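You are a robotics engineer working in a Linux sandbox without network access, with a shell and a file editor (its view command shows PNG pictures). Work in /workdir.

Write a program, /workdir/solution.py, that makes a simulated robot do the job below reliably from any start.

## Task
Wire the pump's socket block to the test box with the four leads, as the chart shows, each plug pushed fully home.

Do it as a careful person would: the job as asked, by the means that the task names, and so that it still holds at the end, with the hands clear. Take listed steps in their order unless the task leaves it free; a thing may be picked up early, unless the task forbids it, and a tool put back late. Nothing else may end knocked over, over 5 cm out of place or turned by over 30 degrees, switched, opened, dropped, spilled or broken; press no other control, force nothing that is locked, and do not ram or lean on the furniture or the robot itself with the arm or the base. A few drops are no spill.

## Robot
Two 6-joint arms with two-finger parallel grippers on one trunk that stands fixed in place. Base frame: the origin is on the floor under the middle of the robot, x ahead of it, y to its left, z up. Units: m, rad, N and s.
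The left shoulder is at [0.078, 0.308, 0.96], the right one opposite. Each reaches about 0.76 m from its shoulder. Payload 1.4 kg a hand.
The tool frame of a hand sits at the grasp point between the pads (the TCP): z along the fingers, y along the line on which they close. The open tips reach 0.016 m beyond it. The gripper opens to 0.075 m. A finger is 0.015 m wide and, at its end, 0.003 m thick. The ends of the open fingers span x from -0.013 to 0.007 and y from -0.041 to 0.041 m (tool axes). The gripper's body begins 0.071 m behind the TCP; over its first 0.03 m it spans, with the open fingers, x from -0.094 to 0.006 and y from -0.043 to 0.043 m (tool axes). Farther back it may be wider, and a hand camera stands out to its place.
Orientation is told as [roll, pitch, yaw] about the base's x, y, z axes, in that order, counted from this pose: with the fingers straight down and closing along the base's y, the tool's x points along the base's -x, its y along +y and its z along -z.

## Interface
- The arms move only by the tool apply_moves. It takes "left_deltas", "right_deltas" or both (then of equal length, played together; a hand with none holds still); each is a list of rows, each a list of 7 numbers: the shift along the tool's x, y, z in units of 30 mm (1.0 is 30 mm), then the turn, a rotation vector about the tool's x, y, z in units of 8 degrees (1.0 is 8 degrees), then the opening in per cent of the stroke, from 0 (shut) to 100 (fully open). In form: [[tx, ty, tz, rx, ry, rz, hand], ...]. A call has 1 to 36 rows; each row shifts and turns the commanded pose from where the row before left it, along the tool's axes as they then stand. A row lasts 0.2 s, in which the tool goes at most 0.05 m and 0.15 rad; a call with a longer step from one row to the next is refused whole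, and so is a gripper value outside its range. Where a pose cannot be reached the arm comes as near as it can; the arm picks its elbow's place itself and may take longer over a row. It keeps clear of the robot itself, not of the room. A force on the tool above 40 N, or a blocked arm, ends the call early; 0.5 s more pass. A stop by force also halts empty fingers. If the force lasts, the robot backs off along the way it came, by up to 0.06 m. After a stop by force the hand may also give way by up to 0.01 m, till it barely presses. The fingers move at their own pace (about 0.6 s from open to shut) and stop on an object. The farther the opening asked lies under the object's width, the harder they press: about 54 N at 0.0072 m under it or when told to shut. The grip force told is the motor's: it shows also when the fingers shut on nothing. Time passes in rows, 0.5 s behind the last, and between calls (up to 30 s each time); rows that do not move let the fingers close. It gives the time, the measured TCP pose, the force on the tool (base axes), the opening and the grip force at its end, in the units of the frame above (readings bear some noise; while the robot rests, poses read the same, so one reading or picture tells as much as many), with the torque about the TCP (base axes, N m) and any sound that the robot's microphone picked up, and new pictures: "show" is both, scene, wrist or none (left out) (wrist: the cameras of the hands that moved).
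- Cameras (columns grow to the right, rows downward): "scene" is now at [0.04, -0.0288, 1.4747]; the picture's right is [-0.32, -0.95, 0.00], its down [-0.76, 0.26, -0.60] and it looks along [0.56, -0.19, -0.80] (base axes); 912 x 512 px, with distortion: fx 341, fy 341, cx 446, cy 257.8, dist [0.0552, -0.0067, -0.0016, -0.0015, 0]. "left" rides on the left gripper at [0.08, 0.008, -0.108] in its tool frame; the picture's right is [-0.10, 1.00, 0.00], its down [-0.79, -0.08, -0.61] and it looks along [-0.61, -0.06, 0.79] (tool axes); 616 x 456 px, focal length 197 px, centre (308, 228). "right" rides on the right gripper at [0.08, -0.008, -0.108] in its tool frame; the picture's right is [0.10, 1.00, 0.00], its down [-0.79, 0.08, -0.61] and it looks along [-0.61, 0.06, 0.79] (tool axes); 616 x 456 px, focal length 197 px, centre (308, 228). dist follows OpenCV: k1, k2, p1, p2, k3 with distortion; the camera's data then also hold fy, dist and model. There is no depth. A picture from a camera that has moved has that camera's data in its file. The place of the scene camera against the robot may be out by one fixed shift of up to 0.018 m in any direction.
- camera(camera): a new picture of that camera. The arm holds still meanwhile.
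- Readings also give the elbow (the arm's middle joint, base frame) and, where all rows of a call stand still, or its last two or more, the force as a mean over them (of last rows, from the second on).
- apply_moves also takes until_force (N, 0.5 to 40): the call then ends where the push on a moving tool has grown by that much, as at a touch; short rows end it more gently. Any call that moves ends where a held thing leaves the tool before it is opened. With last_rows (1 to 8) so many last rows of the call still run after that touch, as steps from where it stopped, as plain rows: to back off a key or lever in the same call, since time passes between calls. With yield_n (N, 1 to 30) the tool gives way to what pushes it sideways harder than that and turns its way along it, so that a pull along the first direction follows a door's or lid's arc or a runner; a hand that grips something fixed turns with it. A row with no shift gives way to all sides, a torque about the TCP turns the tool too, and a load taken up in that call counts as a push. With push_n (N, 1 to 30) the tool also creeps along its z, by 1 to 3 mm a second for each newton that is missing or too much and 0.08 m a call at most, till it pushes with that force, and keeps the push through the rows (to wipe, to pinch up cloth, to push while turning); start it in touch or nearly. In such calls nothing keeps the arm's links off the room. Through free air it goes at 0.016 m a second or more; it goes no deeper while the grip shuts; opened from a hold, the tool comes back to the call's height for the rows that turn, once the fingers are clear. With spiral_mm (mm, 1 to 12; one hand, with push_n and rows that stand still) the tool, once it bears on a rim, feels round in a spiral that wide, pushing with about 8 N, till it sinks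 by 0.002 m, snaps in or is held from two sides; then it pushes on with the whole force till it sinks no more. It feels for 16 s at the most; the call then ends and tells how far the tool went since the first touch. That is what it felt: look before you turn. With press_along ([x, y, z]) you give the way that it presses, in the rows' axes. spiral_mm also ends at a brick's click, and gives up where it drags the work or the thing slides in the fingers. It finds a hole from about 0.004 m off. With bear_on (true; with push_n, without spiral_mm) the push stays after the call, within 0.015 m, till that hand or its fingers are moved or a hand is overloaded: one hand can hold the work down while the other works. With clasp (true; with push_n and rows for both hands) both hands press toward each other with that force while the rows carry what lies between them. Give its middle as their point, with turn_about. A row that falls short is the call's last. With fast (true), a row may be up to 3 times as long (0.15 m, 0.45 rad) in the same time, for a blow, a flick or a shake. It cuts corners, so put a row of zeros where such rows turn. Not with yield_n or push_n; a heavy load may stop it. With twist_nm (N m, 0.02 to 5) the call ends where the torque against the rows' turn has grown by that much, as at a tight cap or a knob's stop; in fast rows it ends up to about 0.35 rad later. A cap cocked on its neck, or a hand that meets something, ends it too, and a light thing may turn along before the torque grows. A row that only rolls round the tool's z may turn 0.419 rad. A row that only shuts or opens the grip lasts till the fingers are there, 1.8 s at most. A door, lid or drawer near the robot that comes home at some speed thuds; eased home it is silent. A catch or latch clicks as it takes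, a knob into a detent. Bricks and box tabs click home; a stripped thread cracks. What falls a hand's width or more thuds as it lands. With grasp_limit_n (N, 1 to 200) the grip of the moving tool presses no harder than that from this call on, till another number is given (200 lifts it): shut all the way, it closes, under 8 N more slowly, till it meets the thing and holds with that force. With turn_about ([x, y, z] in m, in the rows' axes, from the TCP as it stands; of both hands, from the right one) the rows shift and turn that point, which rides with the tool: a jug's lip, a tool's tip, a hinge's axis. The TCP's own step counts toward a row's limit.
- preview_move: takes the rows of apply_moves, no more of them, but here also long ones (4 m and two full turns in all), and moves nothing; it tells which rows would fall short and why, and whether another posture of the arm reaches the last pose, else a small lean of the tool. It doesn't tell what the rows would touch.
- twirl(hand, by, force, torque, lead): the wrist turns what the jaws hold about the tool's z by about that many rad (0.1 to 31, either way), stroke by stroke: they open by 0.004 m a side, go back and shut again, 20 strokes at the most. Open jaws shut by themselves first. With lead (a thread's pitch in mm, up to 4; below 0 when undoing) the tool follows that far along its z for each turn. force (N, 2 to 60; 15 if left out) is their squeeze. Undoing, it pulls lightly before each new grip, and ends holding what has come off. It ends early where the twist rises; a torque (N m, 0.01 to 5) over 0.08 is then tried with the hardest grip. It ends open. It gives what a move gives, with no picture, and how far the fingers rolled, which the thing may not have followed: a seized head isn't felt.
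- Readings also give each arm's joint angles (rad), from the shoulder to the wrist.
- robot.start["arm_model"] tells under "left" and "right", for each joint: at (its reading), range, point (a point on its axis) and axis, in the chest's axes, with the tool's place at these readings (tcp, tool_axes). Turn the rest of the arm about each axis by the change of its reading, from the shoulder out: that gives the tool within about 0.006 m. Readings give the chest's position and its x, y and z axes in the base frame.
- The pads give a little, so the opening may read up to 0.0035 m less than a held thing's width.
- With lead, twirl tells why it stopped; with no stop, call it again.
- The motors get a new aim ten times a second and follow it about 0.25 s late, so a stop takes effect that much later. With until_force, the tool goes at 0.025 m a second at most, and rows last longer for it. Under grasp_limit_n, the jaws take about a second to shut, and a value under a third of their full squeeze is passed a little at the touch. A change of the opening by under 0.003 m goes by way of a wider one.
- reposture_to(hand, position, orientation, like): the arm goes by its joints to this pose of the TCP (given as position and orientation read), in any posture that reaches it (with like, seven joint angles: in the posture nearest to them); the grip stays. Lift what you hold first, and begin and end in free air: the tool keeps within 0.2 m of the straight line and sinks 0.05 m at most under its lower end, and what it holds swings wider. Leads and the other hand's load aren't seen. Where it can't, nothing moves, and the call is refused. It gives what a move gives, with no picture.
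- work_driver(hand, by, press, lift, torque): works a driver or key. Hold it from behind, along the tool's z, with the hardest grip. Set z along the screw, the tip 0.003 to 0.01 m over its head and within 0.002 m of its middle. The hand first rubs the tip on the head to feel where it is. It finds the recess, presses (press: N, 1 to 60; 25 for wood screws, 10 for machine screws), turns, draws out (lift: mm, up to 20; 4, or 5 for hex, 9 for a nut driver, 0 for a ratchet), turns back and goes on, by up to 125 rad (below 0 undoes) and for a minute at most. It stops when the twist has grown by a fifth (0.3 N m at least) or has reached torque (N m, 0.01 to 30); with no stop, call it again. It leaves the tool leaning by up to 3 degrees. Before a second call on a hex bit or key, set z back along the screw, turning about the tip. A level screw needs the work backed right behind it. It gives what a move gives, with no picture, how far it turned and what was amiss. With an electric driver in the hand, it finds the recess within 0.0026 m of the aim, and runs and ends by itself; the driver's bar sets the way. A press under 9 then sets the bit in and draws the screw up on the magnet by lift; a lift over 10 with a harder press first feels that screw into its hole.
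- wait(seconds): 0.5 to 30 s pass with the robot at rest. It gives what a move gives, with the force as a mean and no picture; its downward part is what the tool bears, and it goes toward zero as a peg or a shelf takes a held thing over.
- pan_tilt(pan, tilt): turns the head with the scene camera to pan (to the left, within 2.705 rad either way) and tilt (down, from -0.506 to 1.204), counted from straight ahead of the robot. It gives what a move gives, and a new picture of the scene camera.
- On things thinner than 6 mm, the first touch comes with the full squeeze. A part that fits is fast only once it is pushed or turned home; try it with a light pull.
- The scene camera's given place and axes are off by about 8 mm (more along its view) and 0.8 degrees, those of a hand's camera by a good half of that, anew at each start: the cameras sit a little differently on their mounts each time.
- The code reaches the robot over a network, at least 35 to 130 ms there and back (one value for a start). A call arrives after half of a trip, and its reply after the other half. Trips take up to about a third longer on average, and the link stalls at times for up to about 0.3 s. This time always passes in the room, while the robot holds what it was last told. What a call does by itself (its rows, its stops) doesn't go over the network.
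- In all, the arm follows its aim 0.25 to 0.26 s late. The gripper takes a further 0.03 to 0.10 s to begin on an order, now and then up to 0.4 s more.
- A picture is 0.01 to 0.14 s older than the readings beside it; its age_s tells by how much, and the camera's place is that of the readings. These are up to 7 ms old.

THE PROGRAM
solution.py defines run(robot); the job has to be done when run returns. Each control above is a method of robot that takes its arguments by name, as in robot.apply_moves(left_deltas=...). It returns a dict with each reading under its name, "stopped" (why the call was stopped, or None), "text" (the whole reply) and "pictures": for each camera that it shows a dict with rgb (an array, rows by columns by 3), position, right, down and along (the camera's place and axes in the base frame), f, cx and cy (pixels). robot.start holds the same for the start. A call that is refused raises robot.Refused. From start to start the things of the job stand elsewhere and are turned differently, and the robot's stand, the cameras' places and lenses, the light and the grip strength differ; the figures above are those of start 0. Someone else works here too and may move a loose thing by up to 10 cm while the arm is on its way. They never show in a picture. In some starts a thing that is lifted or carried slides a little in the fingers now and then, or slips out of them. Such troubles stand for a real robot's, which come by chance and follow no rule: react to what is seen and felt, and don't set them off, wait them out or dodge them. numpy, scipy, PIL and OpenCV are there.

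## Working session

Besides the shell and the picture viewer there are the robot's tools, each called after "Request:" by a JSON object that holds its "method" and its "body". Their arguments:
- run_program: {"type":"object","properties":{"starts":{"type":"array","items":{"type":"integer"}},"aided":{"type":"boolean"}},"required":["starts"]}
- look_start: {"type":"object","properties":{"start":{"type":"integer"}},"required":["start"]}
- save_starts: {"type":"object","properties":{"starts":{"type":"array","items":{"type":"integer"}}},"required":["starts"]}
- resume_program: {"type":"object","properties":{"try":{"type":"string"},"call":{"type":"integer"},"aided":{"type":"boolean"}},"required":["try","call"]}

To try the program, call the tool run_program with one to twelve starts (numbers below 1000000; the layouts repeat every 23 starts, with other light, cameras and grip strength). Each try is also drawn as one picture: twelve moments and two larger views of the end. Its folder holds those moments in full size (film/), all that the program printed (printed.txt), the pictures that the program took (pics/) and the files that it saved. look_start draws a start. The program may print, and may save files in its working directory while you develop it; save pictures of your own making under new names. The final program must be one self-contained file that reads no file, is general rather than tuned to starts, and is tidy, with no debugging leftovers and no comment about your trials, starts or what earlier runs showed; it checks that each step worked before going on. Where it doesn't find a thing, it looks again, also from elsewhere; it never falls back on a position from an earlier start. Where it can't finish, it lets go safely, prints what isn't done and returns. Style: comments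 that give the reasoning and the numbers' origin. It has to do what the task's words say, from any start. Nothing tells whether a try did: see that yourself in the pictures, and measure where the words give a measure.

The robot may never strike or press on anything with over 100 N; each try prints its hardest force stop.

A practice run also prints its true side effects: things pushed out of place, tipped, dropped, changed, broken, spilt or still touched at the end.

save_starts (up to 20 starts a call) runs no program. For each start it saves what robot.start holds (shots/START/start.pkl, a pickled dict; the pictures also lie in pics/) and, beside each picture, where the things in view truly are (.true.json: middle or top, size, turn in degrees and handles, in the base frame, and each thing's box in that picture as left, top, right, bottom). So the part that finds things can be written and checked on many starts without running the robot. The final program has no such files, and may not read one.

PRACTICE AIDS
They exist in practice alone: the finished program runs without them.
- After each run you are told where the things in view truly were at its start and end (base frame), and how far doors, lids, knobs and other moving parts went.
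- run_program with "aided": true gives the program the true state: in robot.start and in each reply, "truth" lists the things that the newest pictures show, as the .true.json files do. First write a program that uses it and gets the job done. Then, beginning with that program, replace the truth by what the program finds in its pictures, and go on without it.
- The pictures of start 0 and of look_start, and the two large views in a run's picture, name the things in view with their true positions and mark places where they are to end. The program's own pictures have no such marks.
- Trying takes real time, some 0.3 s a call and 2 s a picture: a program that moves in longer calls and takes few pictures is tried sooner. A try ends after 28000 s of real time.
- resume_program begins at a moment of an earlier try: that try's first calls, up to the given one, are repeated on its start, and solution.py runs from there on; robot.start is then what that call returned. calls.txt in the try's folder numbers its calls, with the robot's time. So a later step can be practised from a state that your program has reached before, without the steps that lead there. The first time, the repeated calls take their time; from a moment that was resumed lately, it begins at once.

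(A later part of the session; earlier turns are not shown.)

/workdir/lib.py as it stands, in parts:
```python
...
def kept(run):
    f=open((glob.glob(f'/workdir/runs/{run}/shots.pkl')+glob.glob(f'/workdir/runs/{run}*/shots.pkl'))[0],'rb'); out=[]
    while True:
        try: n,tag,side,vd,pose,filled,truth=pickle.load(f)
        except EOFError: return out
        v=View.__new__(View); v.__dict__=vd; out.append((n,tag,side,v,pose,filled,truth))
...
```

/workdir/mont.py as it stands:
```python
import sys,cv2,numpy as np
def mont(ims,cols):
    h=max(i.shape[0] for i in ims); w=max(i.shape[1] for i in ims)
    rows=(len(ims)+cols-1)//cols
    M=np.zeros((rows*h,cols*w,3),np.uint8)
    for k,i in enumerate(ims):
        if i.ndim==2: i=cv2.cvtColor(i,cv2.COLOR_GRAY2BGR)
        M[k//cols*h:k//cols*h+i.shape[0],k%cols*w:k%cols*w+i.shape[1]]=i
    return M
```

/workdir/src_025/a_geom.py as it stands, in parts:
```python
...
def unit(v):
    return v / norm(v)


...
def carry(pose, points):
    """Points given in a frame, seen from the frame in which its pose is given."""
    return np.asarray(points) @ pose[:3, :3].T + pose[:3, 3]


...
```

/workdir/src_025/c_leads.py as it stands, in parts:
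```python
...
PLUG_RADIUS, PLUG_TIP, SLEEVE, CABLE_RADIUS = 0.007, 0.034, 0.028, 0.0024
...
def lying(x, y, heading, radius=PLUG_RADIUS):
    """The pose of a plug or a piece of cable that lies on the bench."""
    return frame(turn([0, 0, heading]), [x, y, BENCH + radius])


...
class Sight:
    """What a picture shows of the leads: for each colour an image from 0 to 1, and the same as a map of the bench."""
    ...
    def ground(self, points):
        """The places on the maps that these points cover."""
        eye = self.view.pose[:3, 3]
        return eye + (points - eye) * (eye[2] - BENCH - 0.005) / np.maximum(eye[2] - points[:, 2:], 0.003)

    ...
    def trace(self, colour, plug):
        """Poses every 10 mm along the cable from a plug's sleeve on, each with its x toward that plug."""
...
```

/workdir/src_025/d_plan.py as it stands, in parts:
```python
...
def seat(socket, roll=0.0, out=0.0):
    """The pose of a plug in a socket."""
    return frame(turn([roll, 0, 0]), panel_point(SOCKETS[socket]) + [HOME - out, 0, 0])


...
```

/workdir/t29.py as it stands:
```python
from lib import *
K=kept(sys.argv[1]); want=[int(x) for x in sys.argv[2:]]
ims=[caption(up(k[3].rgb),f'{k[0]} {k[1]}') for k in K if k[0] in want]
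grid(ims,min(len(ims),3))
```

View /workdir/v/a.png

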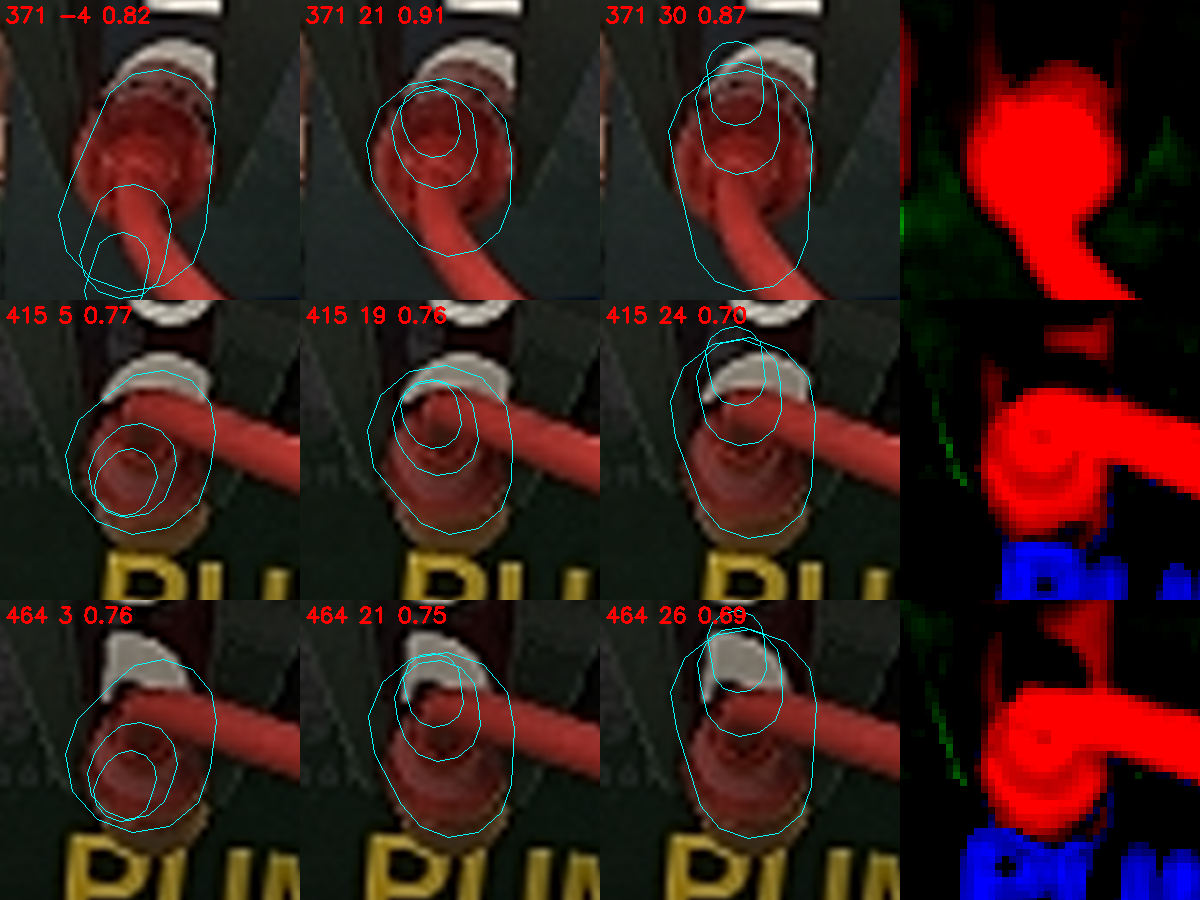

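```bash
cd /workdir; cat t34.py; python3 t29.py 025_start133 492 510 513 516 519 646
```

```text
# offline: planner on kept survey pictures
from lib import *
import lib; exec(open("dev.py").read(),lib.__dict__); from lib import *; Job.sight=lib._sight
lib.note=print
lib.tp=lambda c:""
run=sys.argv[1]; want=[int(x) for x in sys.argv[2:]]
L=load(run)
class R: start=L[0][2]
J=Job(R)
from t46 import y0_of; y0=y0_of(L) or .13
J.panel=frame(np.eye(3),[.491,y0,.785])
for a in J.arms: a.base=inv(J.panel)
for n,tag,side,v,pose,filled,truth in kept(run):
    if tag.split()[0] in('survey','choose') and (not want or n in want):
        c=tag.split()[1]; J.faces.filled=filled; so=[s for s in CHART[c] if s not in filled][0]
        print('==',n,c,so,side,pp(pose),'truth',[(np.round((np.array(t['centre'])-[.491,y0,.785])*1000).tolist(),t['yaw']+90) for t in truth if t['name']==c+' plug'])
        t0=time.time(); O=list(Outlook(J,J.sight(v),c,so).options())
        for o in O: print('    opt %.2f'%o[0],o[1].__name__,o[2][0].side,[pp(x) for x in o[2] if isinstance(x,np.ndarray)])
        print('    %.1fs'%(time.time()-t0))
```

View /workdir/v/a.png

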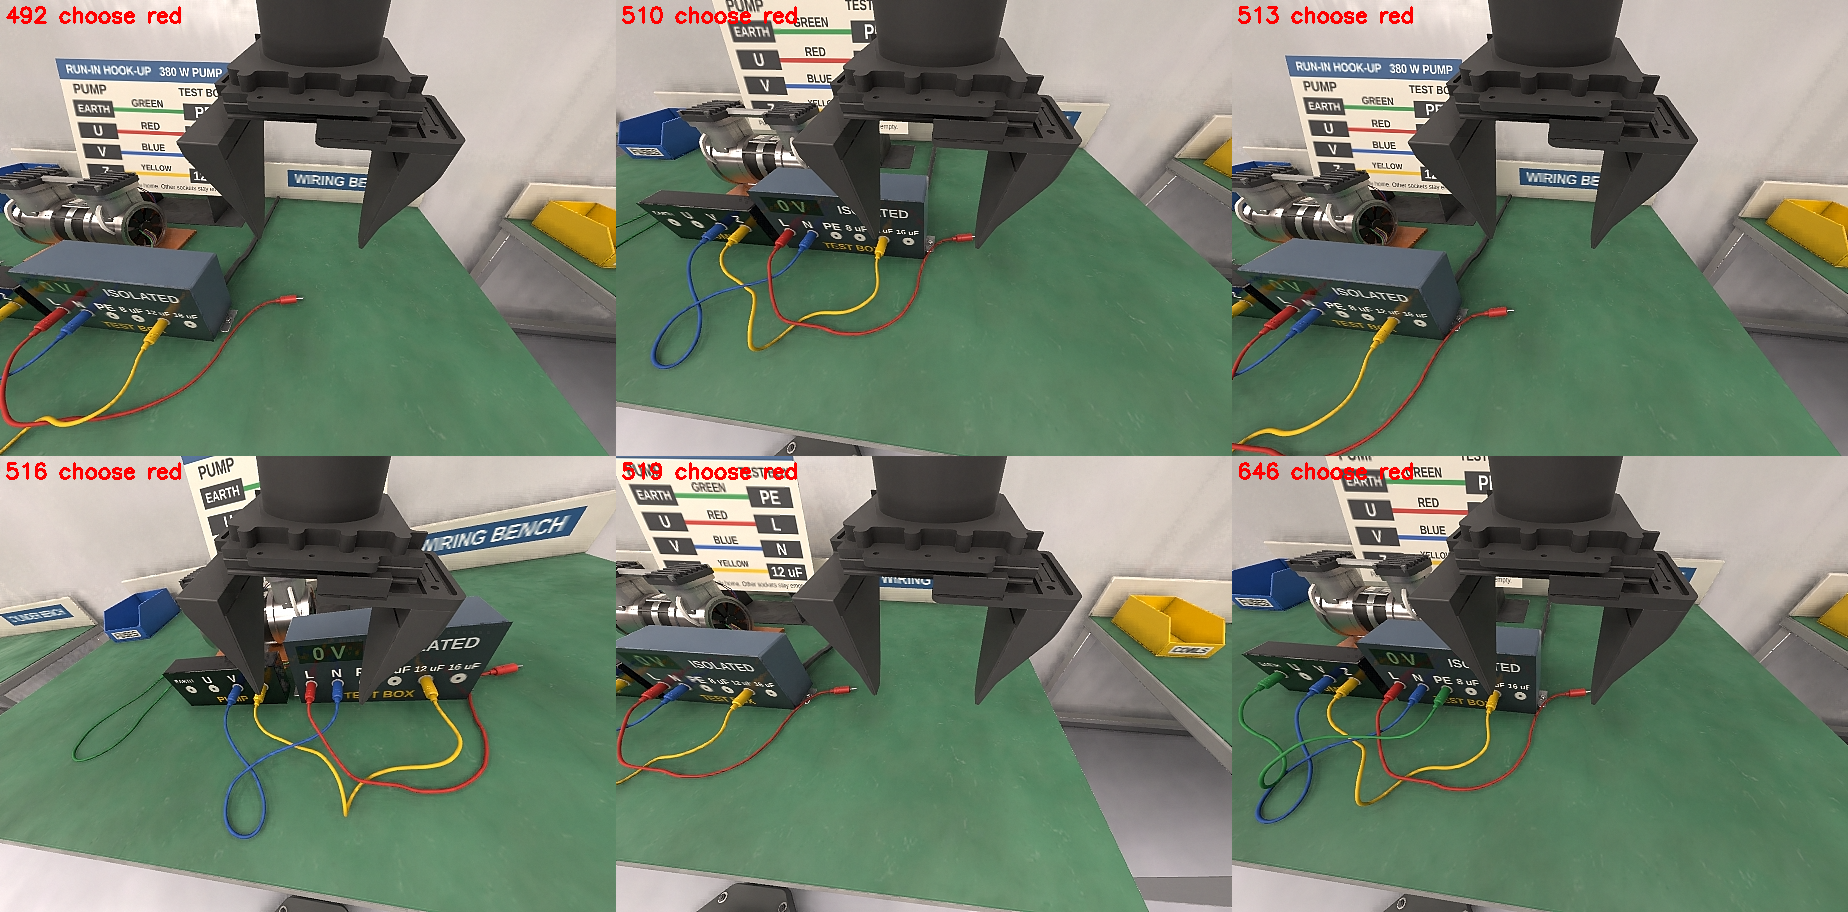

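```bash
cd /workdir; for f in runs/02[2345]*/notes.txt; do awk -v f=$f '/  do /{last=$0; if(pb){print "     next: "$0; pb--}} /PUT BACK/{print f, $1, "after:", last; pb=2}' $f; done | cut -c1-170; python3 - <<'E'
from lib import *
for n,tag,side,v,pose,filled,truth in kept('025_start133'):
    if n in (492,510,513,516,519,646,649,652):
        S=Sight(v,[seat(s) for s in filled])
        stub = carry(seat('L'), [[-SLEEVE - 0.008, 0, 0], [-SLEEVE - 0.025, 0, -0.003]])
        start, onward = S.ground(stub); facing = unit(start - onward)
        line=S.trace('red',lying(*(start + SLEEVE * facing)[:2], np.arctan2(facing[1], facing[0])))
        print(n,len(line),[tuple((p[:2,3]*1000).round().astype(int).tolist()) for p in line[::4]+line[-1:]])
E
```

```text
runs/022_start12/notes.txt 576 after: 560   do fit_plug 0.00 right ['(-76,-597,-38 h-69)', '(-78,-588,-26 h-79)']
     next: 590   do drag -0.29 right ['(-84,-556,-43 h-79)', '(-83,-558,-25 h-79)', '(-120,-543,-25 h-45)']
     next: 614   do fit_plug 0.00 right ['(-84,-574,-38 h-73)', '(-87,-565,-26 h-73)']
runs/022_start12/notes.txt 721 after: 614   do fit_plug 0.00 right ['(-84,-574,-38 h-73)', '(-87,-565,-26 h-73)']
     next: 735   do fit_plug 0.00 right ['(-77,-574,-38 h-81)', '(-78,-565,-26 h-81)']
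     next: 805   do fit_plug 0.00 right ['(50,-575,-38 h-5)', '(40,-574,-26 h-5)']
runs/022_start17/notes.txt 338 after: 315   do fit_plug 0.00 right ['(120,-553,-38 h-45)', '(111,-548,-26 h-25)']
     next: 354   do drag -0.65 right ['(69,-509,-43 h-26)', '(71,-509,-25 h-1)', '(7,-536,-25 h34)']
     next: 376   do fit_plug 0.00 right ['(66,-517,-38 h-8)', '(56,-515,-26 h-8)']
runs/024_start35/notes.txt 311 after: 294   do fit_plug 0.00 right ['(-118,-102,-38 h53)', '(-123,-110,-26 h63)']
     next: 328   do drag -0.14 right ['(-145,-196,-43 h75)', '(-145,-194,-25 h75)', '(-182,-209,-25 h40)']
     next: 350   do fit_plug 0.00 left ['(-124,-149,-38 h44)', '(-131,-156,-26 h44)']
runs/025_start133/notes.txt 476 after: 396   do fit_plug 0.00 right ['(77,-551,-38 h-72)', '(70,-544,-26 h-32)']
     next: 492   do drag 1.28 right ['(-55,-433,-43 h-39)', '(-58,-432,-25 h-14)', '(-95,-417,-25 h-14)']
     next: 542   do fit_plug 0.00 left ['(79,96,-38 h-21)', '(70,100,-26 h-21)']
492 38 [(-48, -167), (-77, -194), (-99, -227), (-111, -265), (-105, -305), (-98, -344), (-87, -382), (-69, -418), (-39, -444), (-2, -457), (8, -460)]
510 38 [(-35, -179), (-68, -202), (-98, -228), (-121, -261), (-125, -300), (-130, -340), (-124, -380), (-103, -413), (-68, -432), (-28, -436), (-18, -438)]
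513 0 []
516 38 [(-31, -209), (-66, -230), (-99, -252), (-122, -283), (-127, -323), (-129, -363), (-114, -399), (-84, -425), (-45, -434), (-6, -441), (4, -444)]
519 0 []
646 38 [(-36, -177), (-68, -201), (-98, -227), (-122, -259), (-126, -299), (-130, -338), (-126, -378), (-105, -412), (-70, -431), (-31, -436), (-21, -437)]
649 0 []
652 38 [(-31, -209), (-66, -228), (-99, -250), (-123, -281), (-128, -321), (-130, -361), (-115, -398), (-85, -424), (-47, -433), (-7, -440), (2, -443)]
```

```bash
cd /workdir; ls; wc -l src/*.py
```

```text
build.sh
dev.py
devlib.py
exp1.py
exp10.py
exp11.py
exp12.py
exp13.py
exp2.py
exp3.py
exp4.py
exp5.py
exp6.py
exp7.py
exp8.py
exp9.py
exp_head.py
final.sh
kin.py
lib.py
main.py
main_drop.py
mont.py
nn.sh
pics
replay.py
runs
shots
show.py
solution.py
src
src_021
src_022
src_023
src_024
src_025
src_old
src_pre
start0
t1.py
t10.py
t11.py
t12.py
t13.py
t14.py
t15.py
t16.py
t17.py
t18.py
t19.py
t2.py
t20.py
t21.py
t22.py
t23.py
t24.py
t25.py
t26.py
t27.py
t28.py
t29.py
t3.py
t30.py
t31.py
t32.py
t33.py
t34.py
t35.py
t36.py
t37.py
t38.py
t39.py
t4.py
t40.py
t41.py
t42.py
t43.py
t44.py
t45.py
t46.py
t47.py
t48.py
t49.py
t5.py
t50.py
t51.py
t52.py
t53.py
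t54.py
t55.py
t56.py
t57.py
t58.py
t59.py
t6.py
t7.py
t8.py
t9.py
tidy1.py
tr.py
v
  138 src/a_geom.py
  171 src/b_panel.py
   39 src/b_room.py
  313 src/c_arm.py
  200 src/c_leads.py
  243 src/d_plan.py
  513 src/e_job.py
 1617 total
```

```bash
cd /workdir; cat src/d_plan.py; cat t34.py
```

```text
# ---------------------------------------------------------------- choosing what to do next
# What the hook-up chart for this pump says: each lead's socket on the pump and on the test box. Earth goes on first.
CHART = {"green": ("EARTH", "PE"), "yellow": ("Z", "12 uF"), "blue": ("V", "N"), "red": ("U", "L")}
MIDDLE = -0.205  # y of the panel's middle; the boxes end 0.245 m to either side of it
# The fingers' front edge slopes by 44 degrees: at this tilt it is upright and clears the faces,
# and the camera still clears the bench.
TILT = rad(44)
PLUG_OPENING, CABLE_OPENING = 0.026, 0.022  # 6 mm and 8 mm to spare on either side
CABLE_LENGTH = 0.40  # from sleeve to sleeve
HOME = -0.016  # x of a barrel's middle when its front is against the socket
STAGE = -0.09  # x of the hand where a carried plug is lined up with its socket

# One end of a lead: how doubtful it is, its plug's pose, its traced cable, and whether the plug itself shows.
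End = namedtuple("End", "doubt plug line seen")


def cheapest(ways, default=None):
    """Of tuples that begin with a cost, the one with the least."""
    return min(ways, key=lambda way: way[0], default=default)


def astride(thing, tilt, swing=0.0):
    """The hand's pose with its fingertips on the bench, on either side of a lying thing's origin."""
    axes = hand_axes(heading_of(thing) + swing, tilt)
    return frame(axes, [*thing[:2, 3], BENCH] - axes @ HEEL)


def grasp_of(plug, swing=0.0):
    """The fingers take the barrel just behind its middle, so that they stay off the face when it is home."""
    return plug @ inv(lying(0, 0, 0)) @ astride(lying(-0.004, 0, 0), TILT, swing)


HELD = inv(grasp_of(lying(0, 0, 0))) @ lying(0, 0, 0)  # a plug's pose in tool axes


def seat(socket, roll=0.0, out=0.0):
    """The pose of a plug in a socket."""
    return frame(turn([roll, 0, 0]), panel_point(SOCKETS[socket]) + [HOME - out, 0, 0])


def trailing(plug, anchor, length):
    """Where a plug comes to lie when that much of its cable is drawn to an anchor, like a string."""
    sleeve = plug[:2, 3] - SLEEVE * plug[:2, 0]
    travel = norm(sleeve - anchor) - length
    if travel <= 0:
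        return plug
    way = unit(sleeve - anchor)
    facing = unit(plug[:2, 0] + np.expm1(travel / 0.04) * way)  # it swings into line within about its own length
    return lying(*(sleeve - travel * way + SLEEVE * facing), np.arctan2(facing[1], facing[0]))


def towed(plug, socket):
    """Where a plug is drawn, round the boxes' corner if need be, when its mate is carried to a socket."""
    anchor, length = np.array([STAGE - 0.05, seat(socket)[1, 3]]), CABLE_LENGTH - 0.01
    side = np.sign(plug[1, 3] - MIDDLE)
    to_corner, to_plug = [-0.005, MIDDLE + side * 0.245] - anchor, plug[:2, 3] - anchor
    if plug[0, 3] > 0 and side * (to_corner[0] * to_plug[1] - to_corner[1] * to_plug[0]) < 0:
        anchor, length = anchor + to_corner, length - norm(to_corner)
    return trailing(plug, anchor, length)


def is_cable(thing):
    return thing[2, 3] < BENCH + 2 * CABLE_RADIUS


def opening_for(thing, hand):
    """The fingers open wider for a thing that lies askew between them; they turn it straight as they shut."""
    skew = round(np.tan(heading_of(hand) - heading_of(thing)) ** 2, 1)
    return CABLE_OPENING + 0.01 * skew if is_cable(thing) else PLUG_OPENING + 0.02 * skew


def lift_for(piece):
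    """A cable is dragged low, so that its plugs trail on the bench; a plug is lifted over the other cables."""
    return 0.012 if is_cable(piece) else 0.035


def grasps(sight, plug, arms, solids):
    """Ways to take a plug that shows, as (cost, arm, hand pose).

    It costs to take it askew, near a box, with a stretched elbow, or with a cable beside it.
    """
    for swing in rad([0, -10, 10, -20, 20, -30, 30, -40, 40]):
        hand = grasp_of(plug, swing)
        opening = opening_for(plug, hand)
        room = clearances(hand, hand_balls(opening), solids).min()
        for arm in arms if room > 0.004 else []:
            angles = arm.posture(hand, 0.8)
            if angles is not None:
                awkward = abs(swing) + swing ** 2 + 40 * max(0.014 - room, 0) + 0.5 * max(1.3 - angles[2], 0)
                yield awkward + 4 * sight.crowding(hand, PLUG_RADIUS + 0.003, opening / 2, plug), arm, hand


class Outlook:
    """Weighs what can be done about one lead, as one picture shows it. A drag costs about 1.

    The hand needs 0.17 m of free bench behind a plug, and room at its sides. A plug that lacks
    it, lies too far away, or would be towed against a box by its mate, is first dragged out by its cable.
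    """

    def __init__(self, job, sight, colour, socket):
        self.job, self.sight, self.colour, self.socket = job, sight, colour, socket
        self.solids, self.foreseen = job.solids(), {}
        self.able = [arm for arm in job.arms if job.roll_for(arm, socket) is not None]
        self.seated = [seat(socket) for socket in CHART[colour] if socket in job.faces.filled]
        self.ends = sorted(self.find_ends(), key=lambda end: end.doubt)[:2 - len(self.seated)]
        self.takes = [self.take(end) for end in self.ends]

    def find_ends(self):
        """The plugs in sight, and one that is guessed from where the cable of a known one runs out."""
        ends = []
        for agreement, plug in self.sight.plugs(self.colour):
            line = self.sight.trace(self.colour, plug)
            # A plug agrees with its outline by 0.65 or more; a raised cable, which looks thick, by up to 0.6.
            doubt = 25 * max(0.67 - agreement, 0) + 0.5 * max(3 - len(line), 0) + self.job.regret("look", plug)
            note("   seen", self.colour, pp(plug), "%.2f" % agreement, len(line), "doubt %.1f" % doubt)
            if doubt < 4:
                ends.append(End(doubt, plug, line, True))
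        if self.seated:
            stub = carry(self.seated[0], [[-SLEEVE - 0.008, 0, 0], [-SLEEVE - 0.025, 0, -0.003]])
            start, onward = self.sight.ground(stub)
            facing = unit(start - onward)
            mapped = lying(*(start + SLEEVE * facing)[:2], np.arctan2(facing[1], facing[0]))
            line = self.sight.trace(self.colour, mapped)
        else:
            line = cheapest(ends).line if ends else []
        if len(line) >= 22:  # over half of the cable
            line = [piece @ ABOUT for piece in line[::-1]]
            rest = min(CABLE_LENGTH - 0.01 * len(line), 0.06)
            unseen = [line[0] @ frame(np.eye(3), [x, 0, 0]) for x in np.arange(rest, 0.005, -0.01)]
            plug = lying(*carry(line[0], [rest + SLEEVE, 0, 0])[:2], heading_of(line[0]))
            ends.append(End(2.5, plug, [None] * len(unseen) + line, False))
        return ends

    def take(self, end):
        """The best way to take the plug of an end as it lies, as (cost, arm, hand pose)."""
        ways = grasps(self.sight, end.plug, self.able if end.seen else [], self.solids)
        cost, arm, hand = cheapest(ways, (np.inf, None, None))
        return cost + self.job.regret("take", end.plug), arm, hand

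    def hard(self, plug):
        """The cost of a plug that can't be taken: more than a drag, and the more the farther from a good place."""
        side = 1 if plug[1, 3] > MIDDLE else -1
        beside = any(arm.sign == side for arm in self.able)
        haven = [-0.02, MIDDLE + side * 0.36] if beside else [-0.13, MIDDLE - side * 0.15]
        return 2.6 + 4 * norm(plug[:2, 3] - haven)

    def prospect(self, plug):
        """The cost of taking a plug at a place that is only foreseen, and so gets wider margins."""
        cell = tuple(np.round([plug[0, 3] / 0.015, plug[1, 3] / 0.015, heading_of(plug) / 0.2]))
        if cell not in self.foreseen:
            hand, costs = grasp_of(plug), [self.hard(plug)]
            room = clearances(hand, hand_balls(PLUG_OPENING), self.solids).min()
            for angles in (arm.posture(hand, 1.0) for arm in self.able if room > 0.012):
                if angles is not None:
                    crowd = self.sight.crowding(hand, 0.015, 0.018, None, self.colour)
                    costs.append(30 * max(0.035 - room, 0) + max(1.3 - angles[2], 0) + 0.25 * abs(heading_of(plug))
                                 + 5 * max(-0.05 - plug[0, 3], 0) + crowd)
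            self.foreseen[cell] = min(costs)
        return self.foreseen[cell]

    def orders(self, plugs):
        """With the loose plugs at these places: for each, the cost of taking it first and its mate after it."""
        def cost(i, plug, later):
            as_seen = self.takes[i][0] + later if plug is self.ends[i].plug else np.inf
            return min(as_seen, self.prospect(plug) if later or plug is not self.ends[i].plug else self.hard(plug))

        return [cost(i, first, 0) + sum(cost(j, towed(mate, self.socket), 1) for j, mate in enumerate(plugs) if j != i)
                for i, first in enumerate(plugs)]

    def pinch(self, piece, plug):
        """The best way to pinch a piece of a lead, as (cost, arm, hand pose), or None."""
        ways = []
        for about, swing, tilt in product((0, np.pi), rad([0, -25, 25, -40, 40]), rad([20, 10, 35])):
            hand = astride(piece, tilt, about + swing)
            room = clearances(hand, hand_balls(opening_for(piece, hand)), self.solids).min()
            if room > 0.008 and np.cos(heading_of(hand)) > -0.35:
                ways.append((1.6 * swing ** 2 + 0.4 * abs(tilt - rad(20)) + 40 * max(0.018 - room, 0), hand))
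        for cost, hand in sorted(ways, key=lambda way: way[0]):
            for arm in sorted(self.job.arms, key=lambda arm: -arm.sign * (piece[1, 3] - MIDDLE)):
                if arm.posture(hand, 0.8) is not None:
                    crowd = self.sight.crowding(astride(piece, TILT), 0.007, opening_for(piece, hand) / 2 - 0.001, plug)
                    return cost + 4 * crowd + self.job.regret("pinch", piece), arm, hand
        return None

    def outcome(self, end, length, held):
        """Where the loose plugs come to lie when a piece, that far behind the plug of an end, is dragged to held."""
        plugs = []
        for other in self.ends:
            ahead = length if other is end else length - CABLE_LENGTH
            stiff = np.clip(ahead, -0.03, 0.03)  # so much on either side of the fingers stays straight
            plugs.append(trailing(other.plug, carry(held, [stiff, 0, 0])[:2], abs(ahead - stiff)) if ahead else held)
        return plugs

    def pulls(self, piece, length):
        """How a piece, that far behind its plug, may be dragged: how far, and the step that nudges it there.

        It stays on the bench, within reach, and near enough to a plug that is in to leave the cable slack.
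        """
        for facing, far in product(rad(np.arange(-135, 136, 22.5)), (0.04, 0.07, 0.11, 0.15, 0.19, 0.24)):
            # Near its plug the cable is turned along the way, so that the plug trails straight; a plug is turned ahead.
            twist = np.angle(np.exp(1j * (facing * (length > 0) - heading_of(piece)))) * (length < 0.115)
            step = np.r_[-far * along(facing), 0, 0, np.clip(twist, -0.6, 0.6)]
            spot = piece[:2, 3] + step[:2]
            slack = all(norm(spot - plug[:2, 3]) < CABLE_LENGTH - length - 0.02 for plug in self.seated)
            if slack and spot[0] > BENCH_EDGE + 0.04 and abs(spot[1] - MIDDLE) < 0.53:
                yield far, step

    def drags(self):
        """Ways to drag the lead, as (cost, arm, piece, hand at the pinch and at the end). The piece may be a plug."""
        for end in self.ends:
            shown = end.plug if end.seen else None
            for count, piece in list(enumerate([shown, *end.line]))[:23:2]:
                way = None if piece is None else self.pinch(piece, shown)
                if way is None:
                    continue
                cost, arm, hand = way
                for far, step in self.pulls(piece, 0.01 * count):
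                    plugs = self.outcome(end, 0.01 * count, nudged(piece, step))
                    if any(norm(plug[:2, 3] - other.plug[:2, 3]) > 0.02 for plug, other in zip(plugs, self.ends)):
                        effort = 0.7 + cost + 1.5 * far + 1.5 * (count == 0)
                        yield effort + min(self.orders(plugs)), arm, piece, hand, nudged(hand, step)

    def options(self):
        """What to do, as (cost, method, its arguments). The cost counts from the lead as it lies now."""
        if not self.ends:
            return
        orders = self.orders([end.plug for end in self.ends])
        doubt = sum(end.doubt for end in self.ends) + 3 * (2 - len(self.seated) - len(self.ends))
        note("   orders", np.array(orders), np.array([take[0] for take in self.takes]), [pp(end.plug) for end in self.ends if not end.seen])
        for end, order, (cost, arm, hand) in zip(self.ends, orders, self.takes):
            if arm is not None:
                cost = doubt + max(cost - self.hard(end.plug), 0) + order - min(orders)
                yield cost, self.job.fit_plug, (arm, self.colour, self.socket, end.plug, hand, self.sight)
        if min(orders) > 1.3:  # else no drag can pay
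            for cost, arm, piece, hand, goal in sorted(self.drags(), key=lambda way: way[0]):
                path = between(shifted(hand, z=lift_for(piece)), [shifted(goal, z=lift_for(piece)), goal], 0.02)
                clear = all(clearances(pose, hand_balls(CABLE_OPENING), self.solids).min() > 0.004 for pose in path)
                if clear and arm.posture(goal, 0.7) is not None:
                    note("   drag", "%.1f" % cost, pp(hand), pp(goal))
                    yield doubt + cost - min(orders), self.job.drag, (arm, self.colour, piece, hand, goal)
                    break
# offline: planner on kept survey pictures
from lib import *
import lib; exec(open("dev.py").read(),lib.__dict__); from lib import *; Job.sight=lib._sight
lib.note=print
lib.tp=lambda c:""
run=sys.argv[1]; want=[int(x) for x in sys.argv[2:]]
L=load(run)
class R: start=L[0][2]
J=Job(R)
from t46 import y0_of; y0=y0_of(L) or .13
J.panel=frame(np.eye(3),[.491,y0,.785])
for a in J.arms: a.base=inv(J.panel)
for n,tag,side,v,pose,filled,truth in kept(run):
    if tag.split()[0] in('survey','choose') and (not want or n in want):
        c=tag.split()[1]; J.faces.filled=filled; so=[s for s in CHART[c] if s not in filled][0]
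        print('==',n,c,so,side,pp(pose),'truth',[(np.round((np.array(t['centre'])-[.491,y0,.785])*1000).tolist(),t['yaw']+90) for t in truth if t['name']==c+' plug'])
        t0=time.time(); O=list(Outlook(J,J.sight(v),c,so).options())
        for o in O: print('    opt %.2f'%o[0],o[1].__name__,o[2][0].side,[pp(x) for x in o[2] if isinstance(x,np.ndarray)])
        print('    %.1fs'%(time.time()-t0))
```

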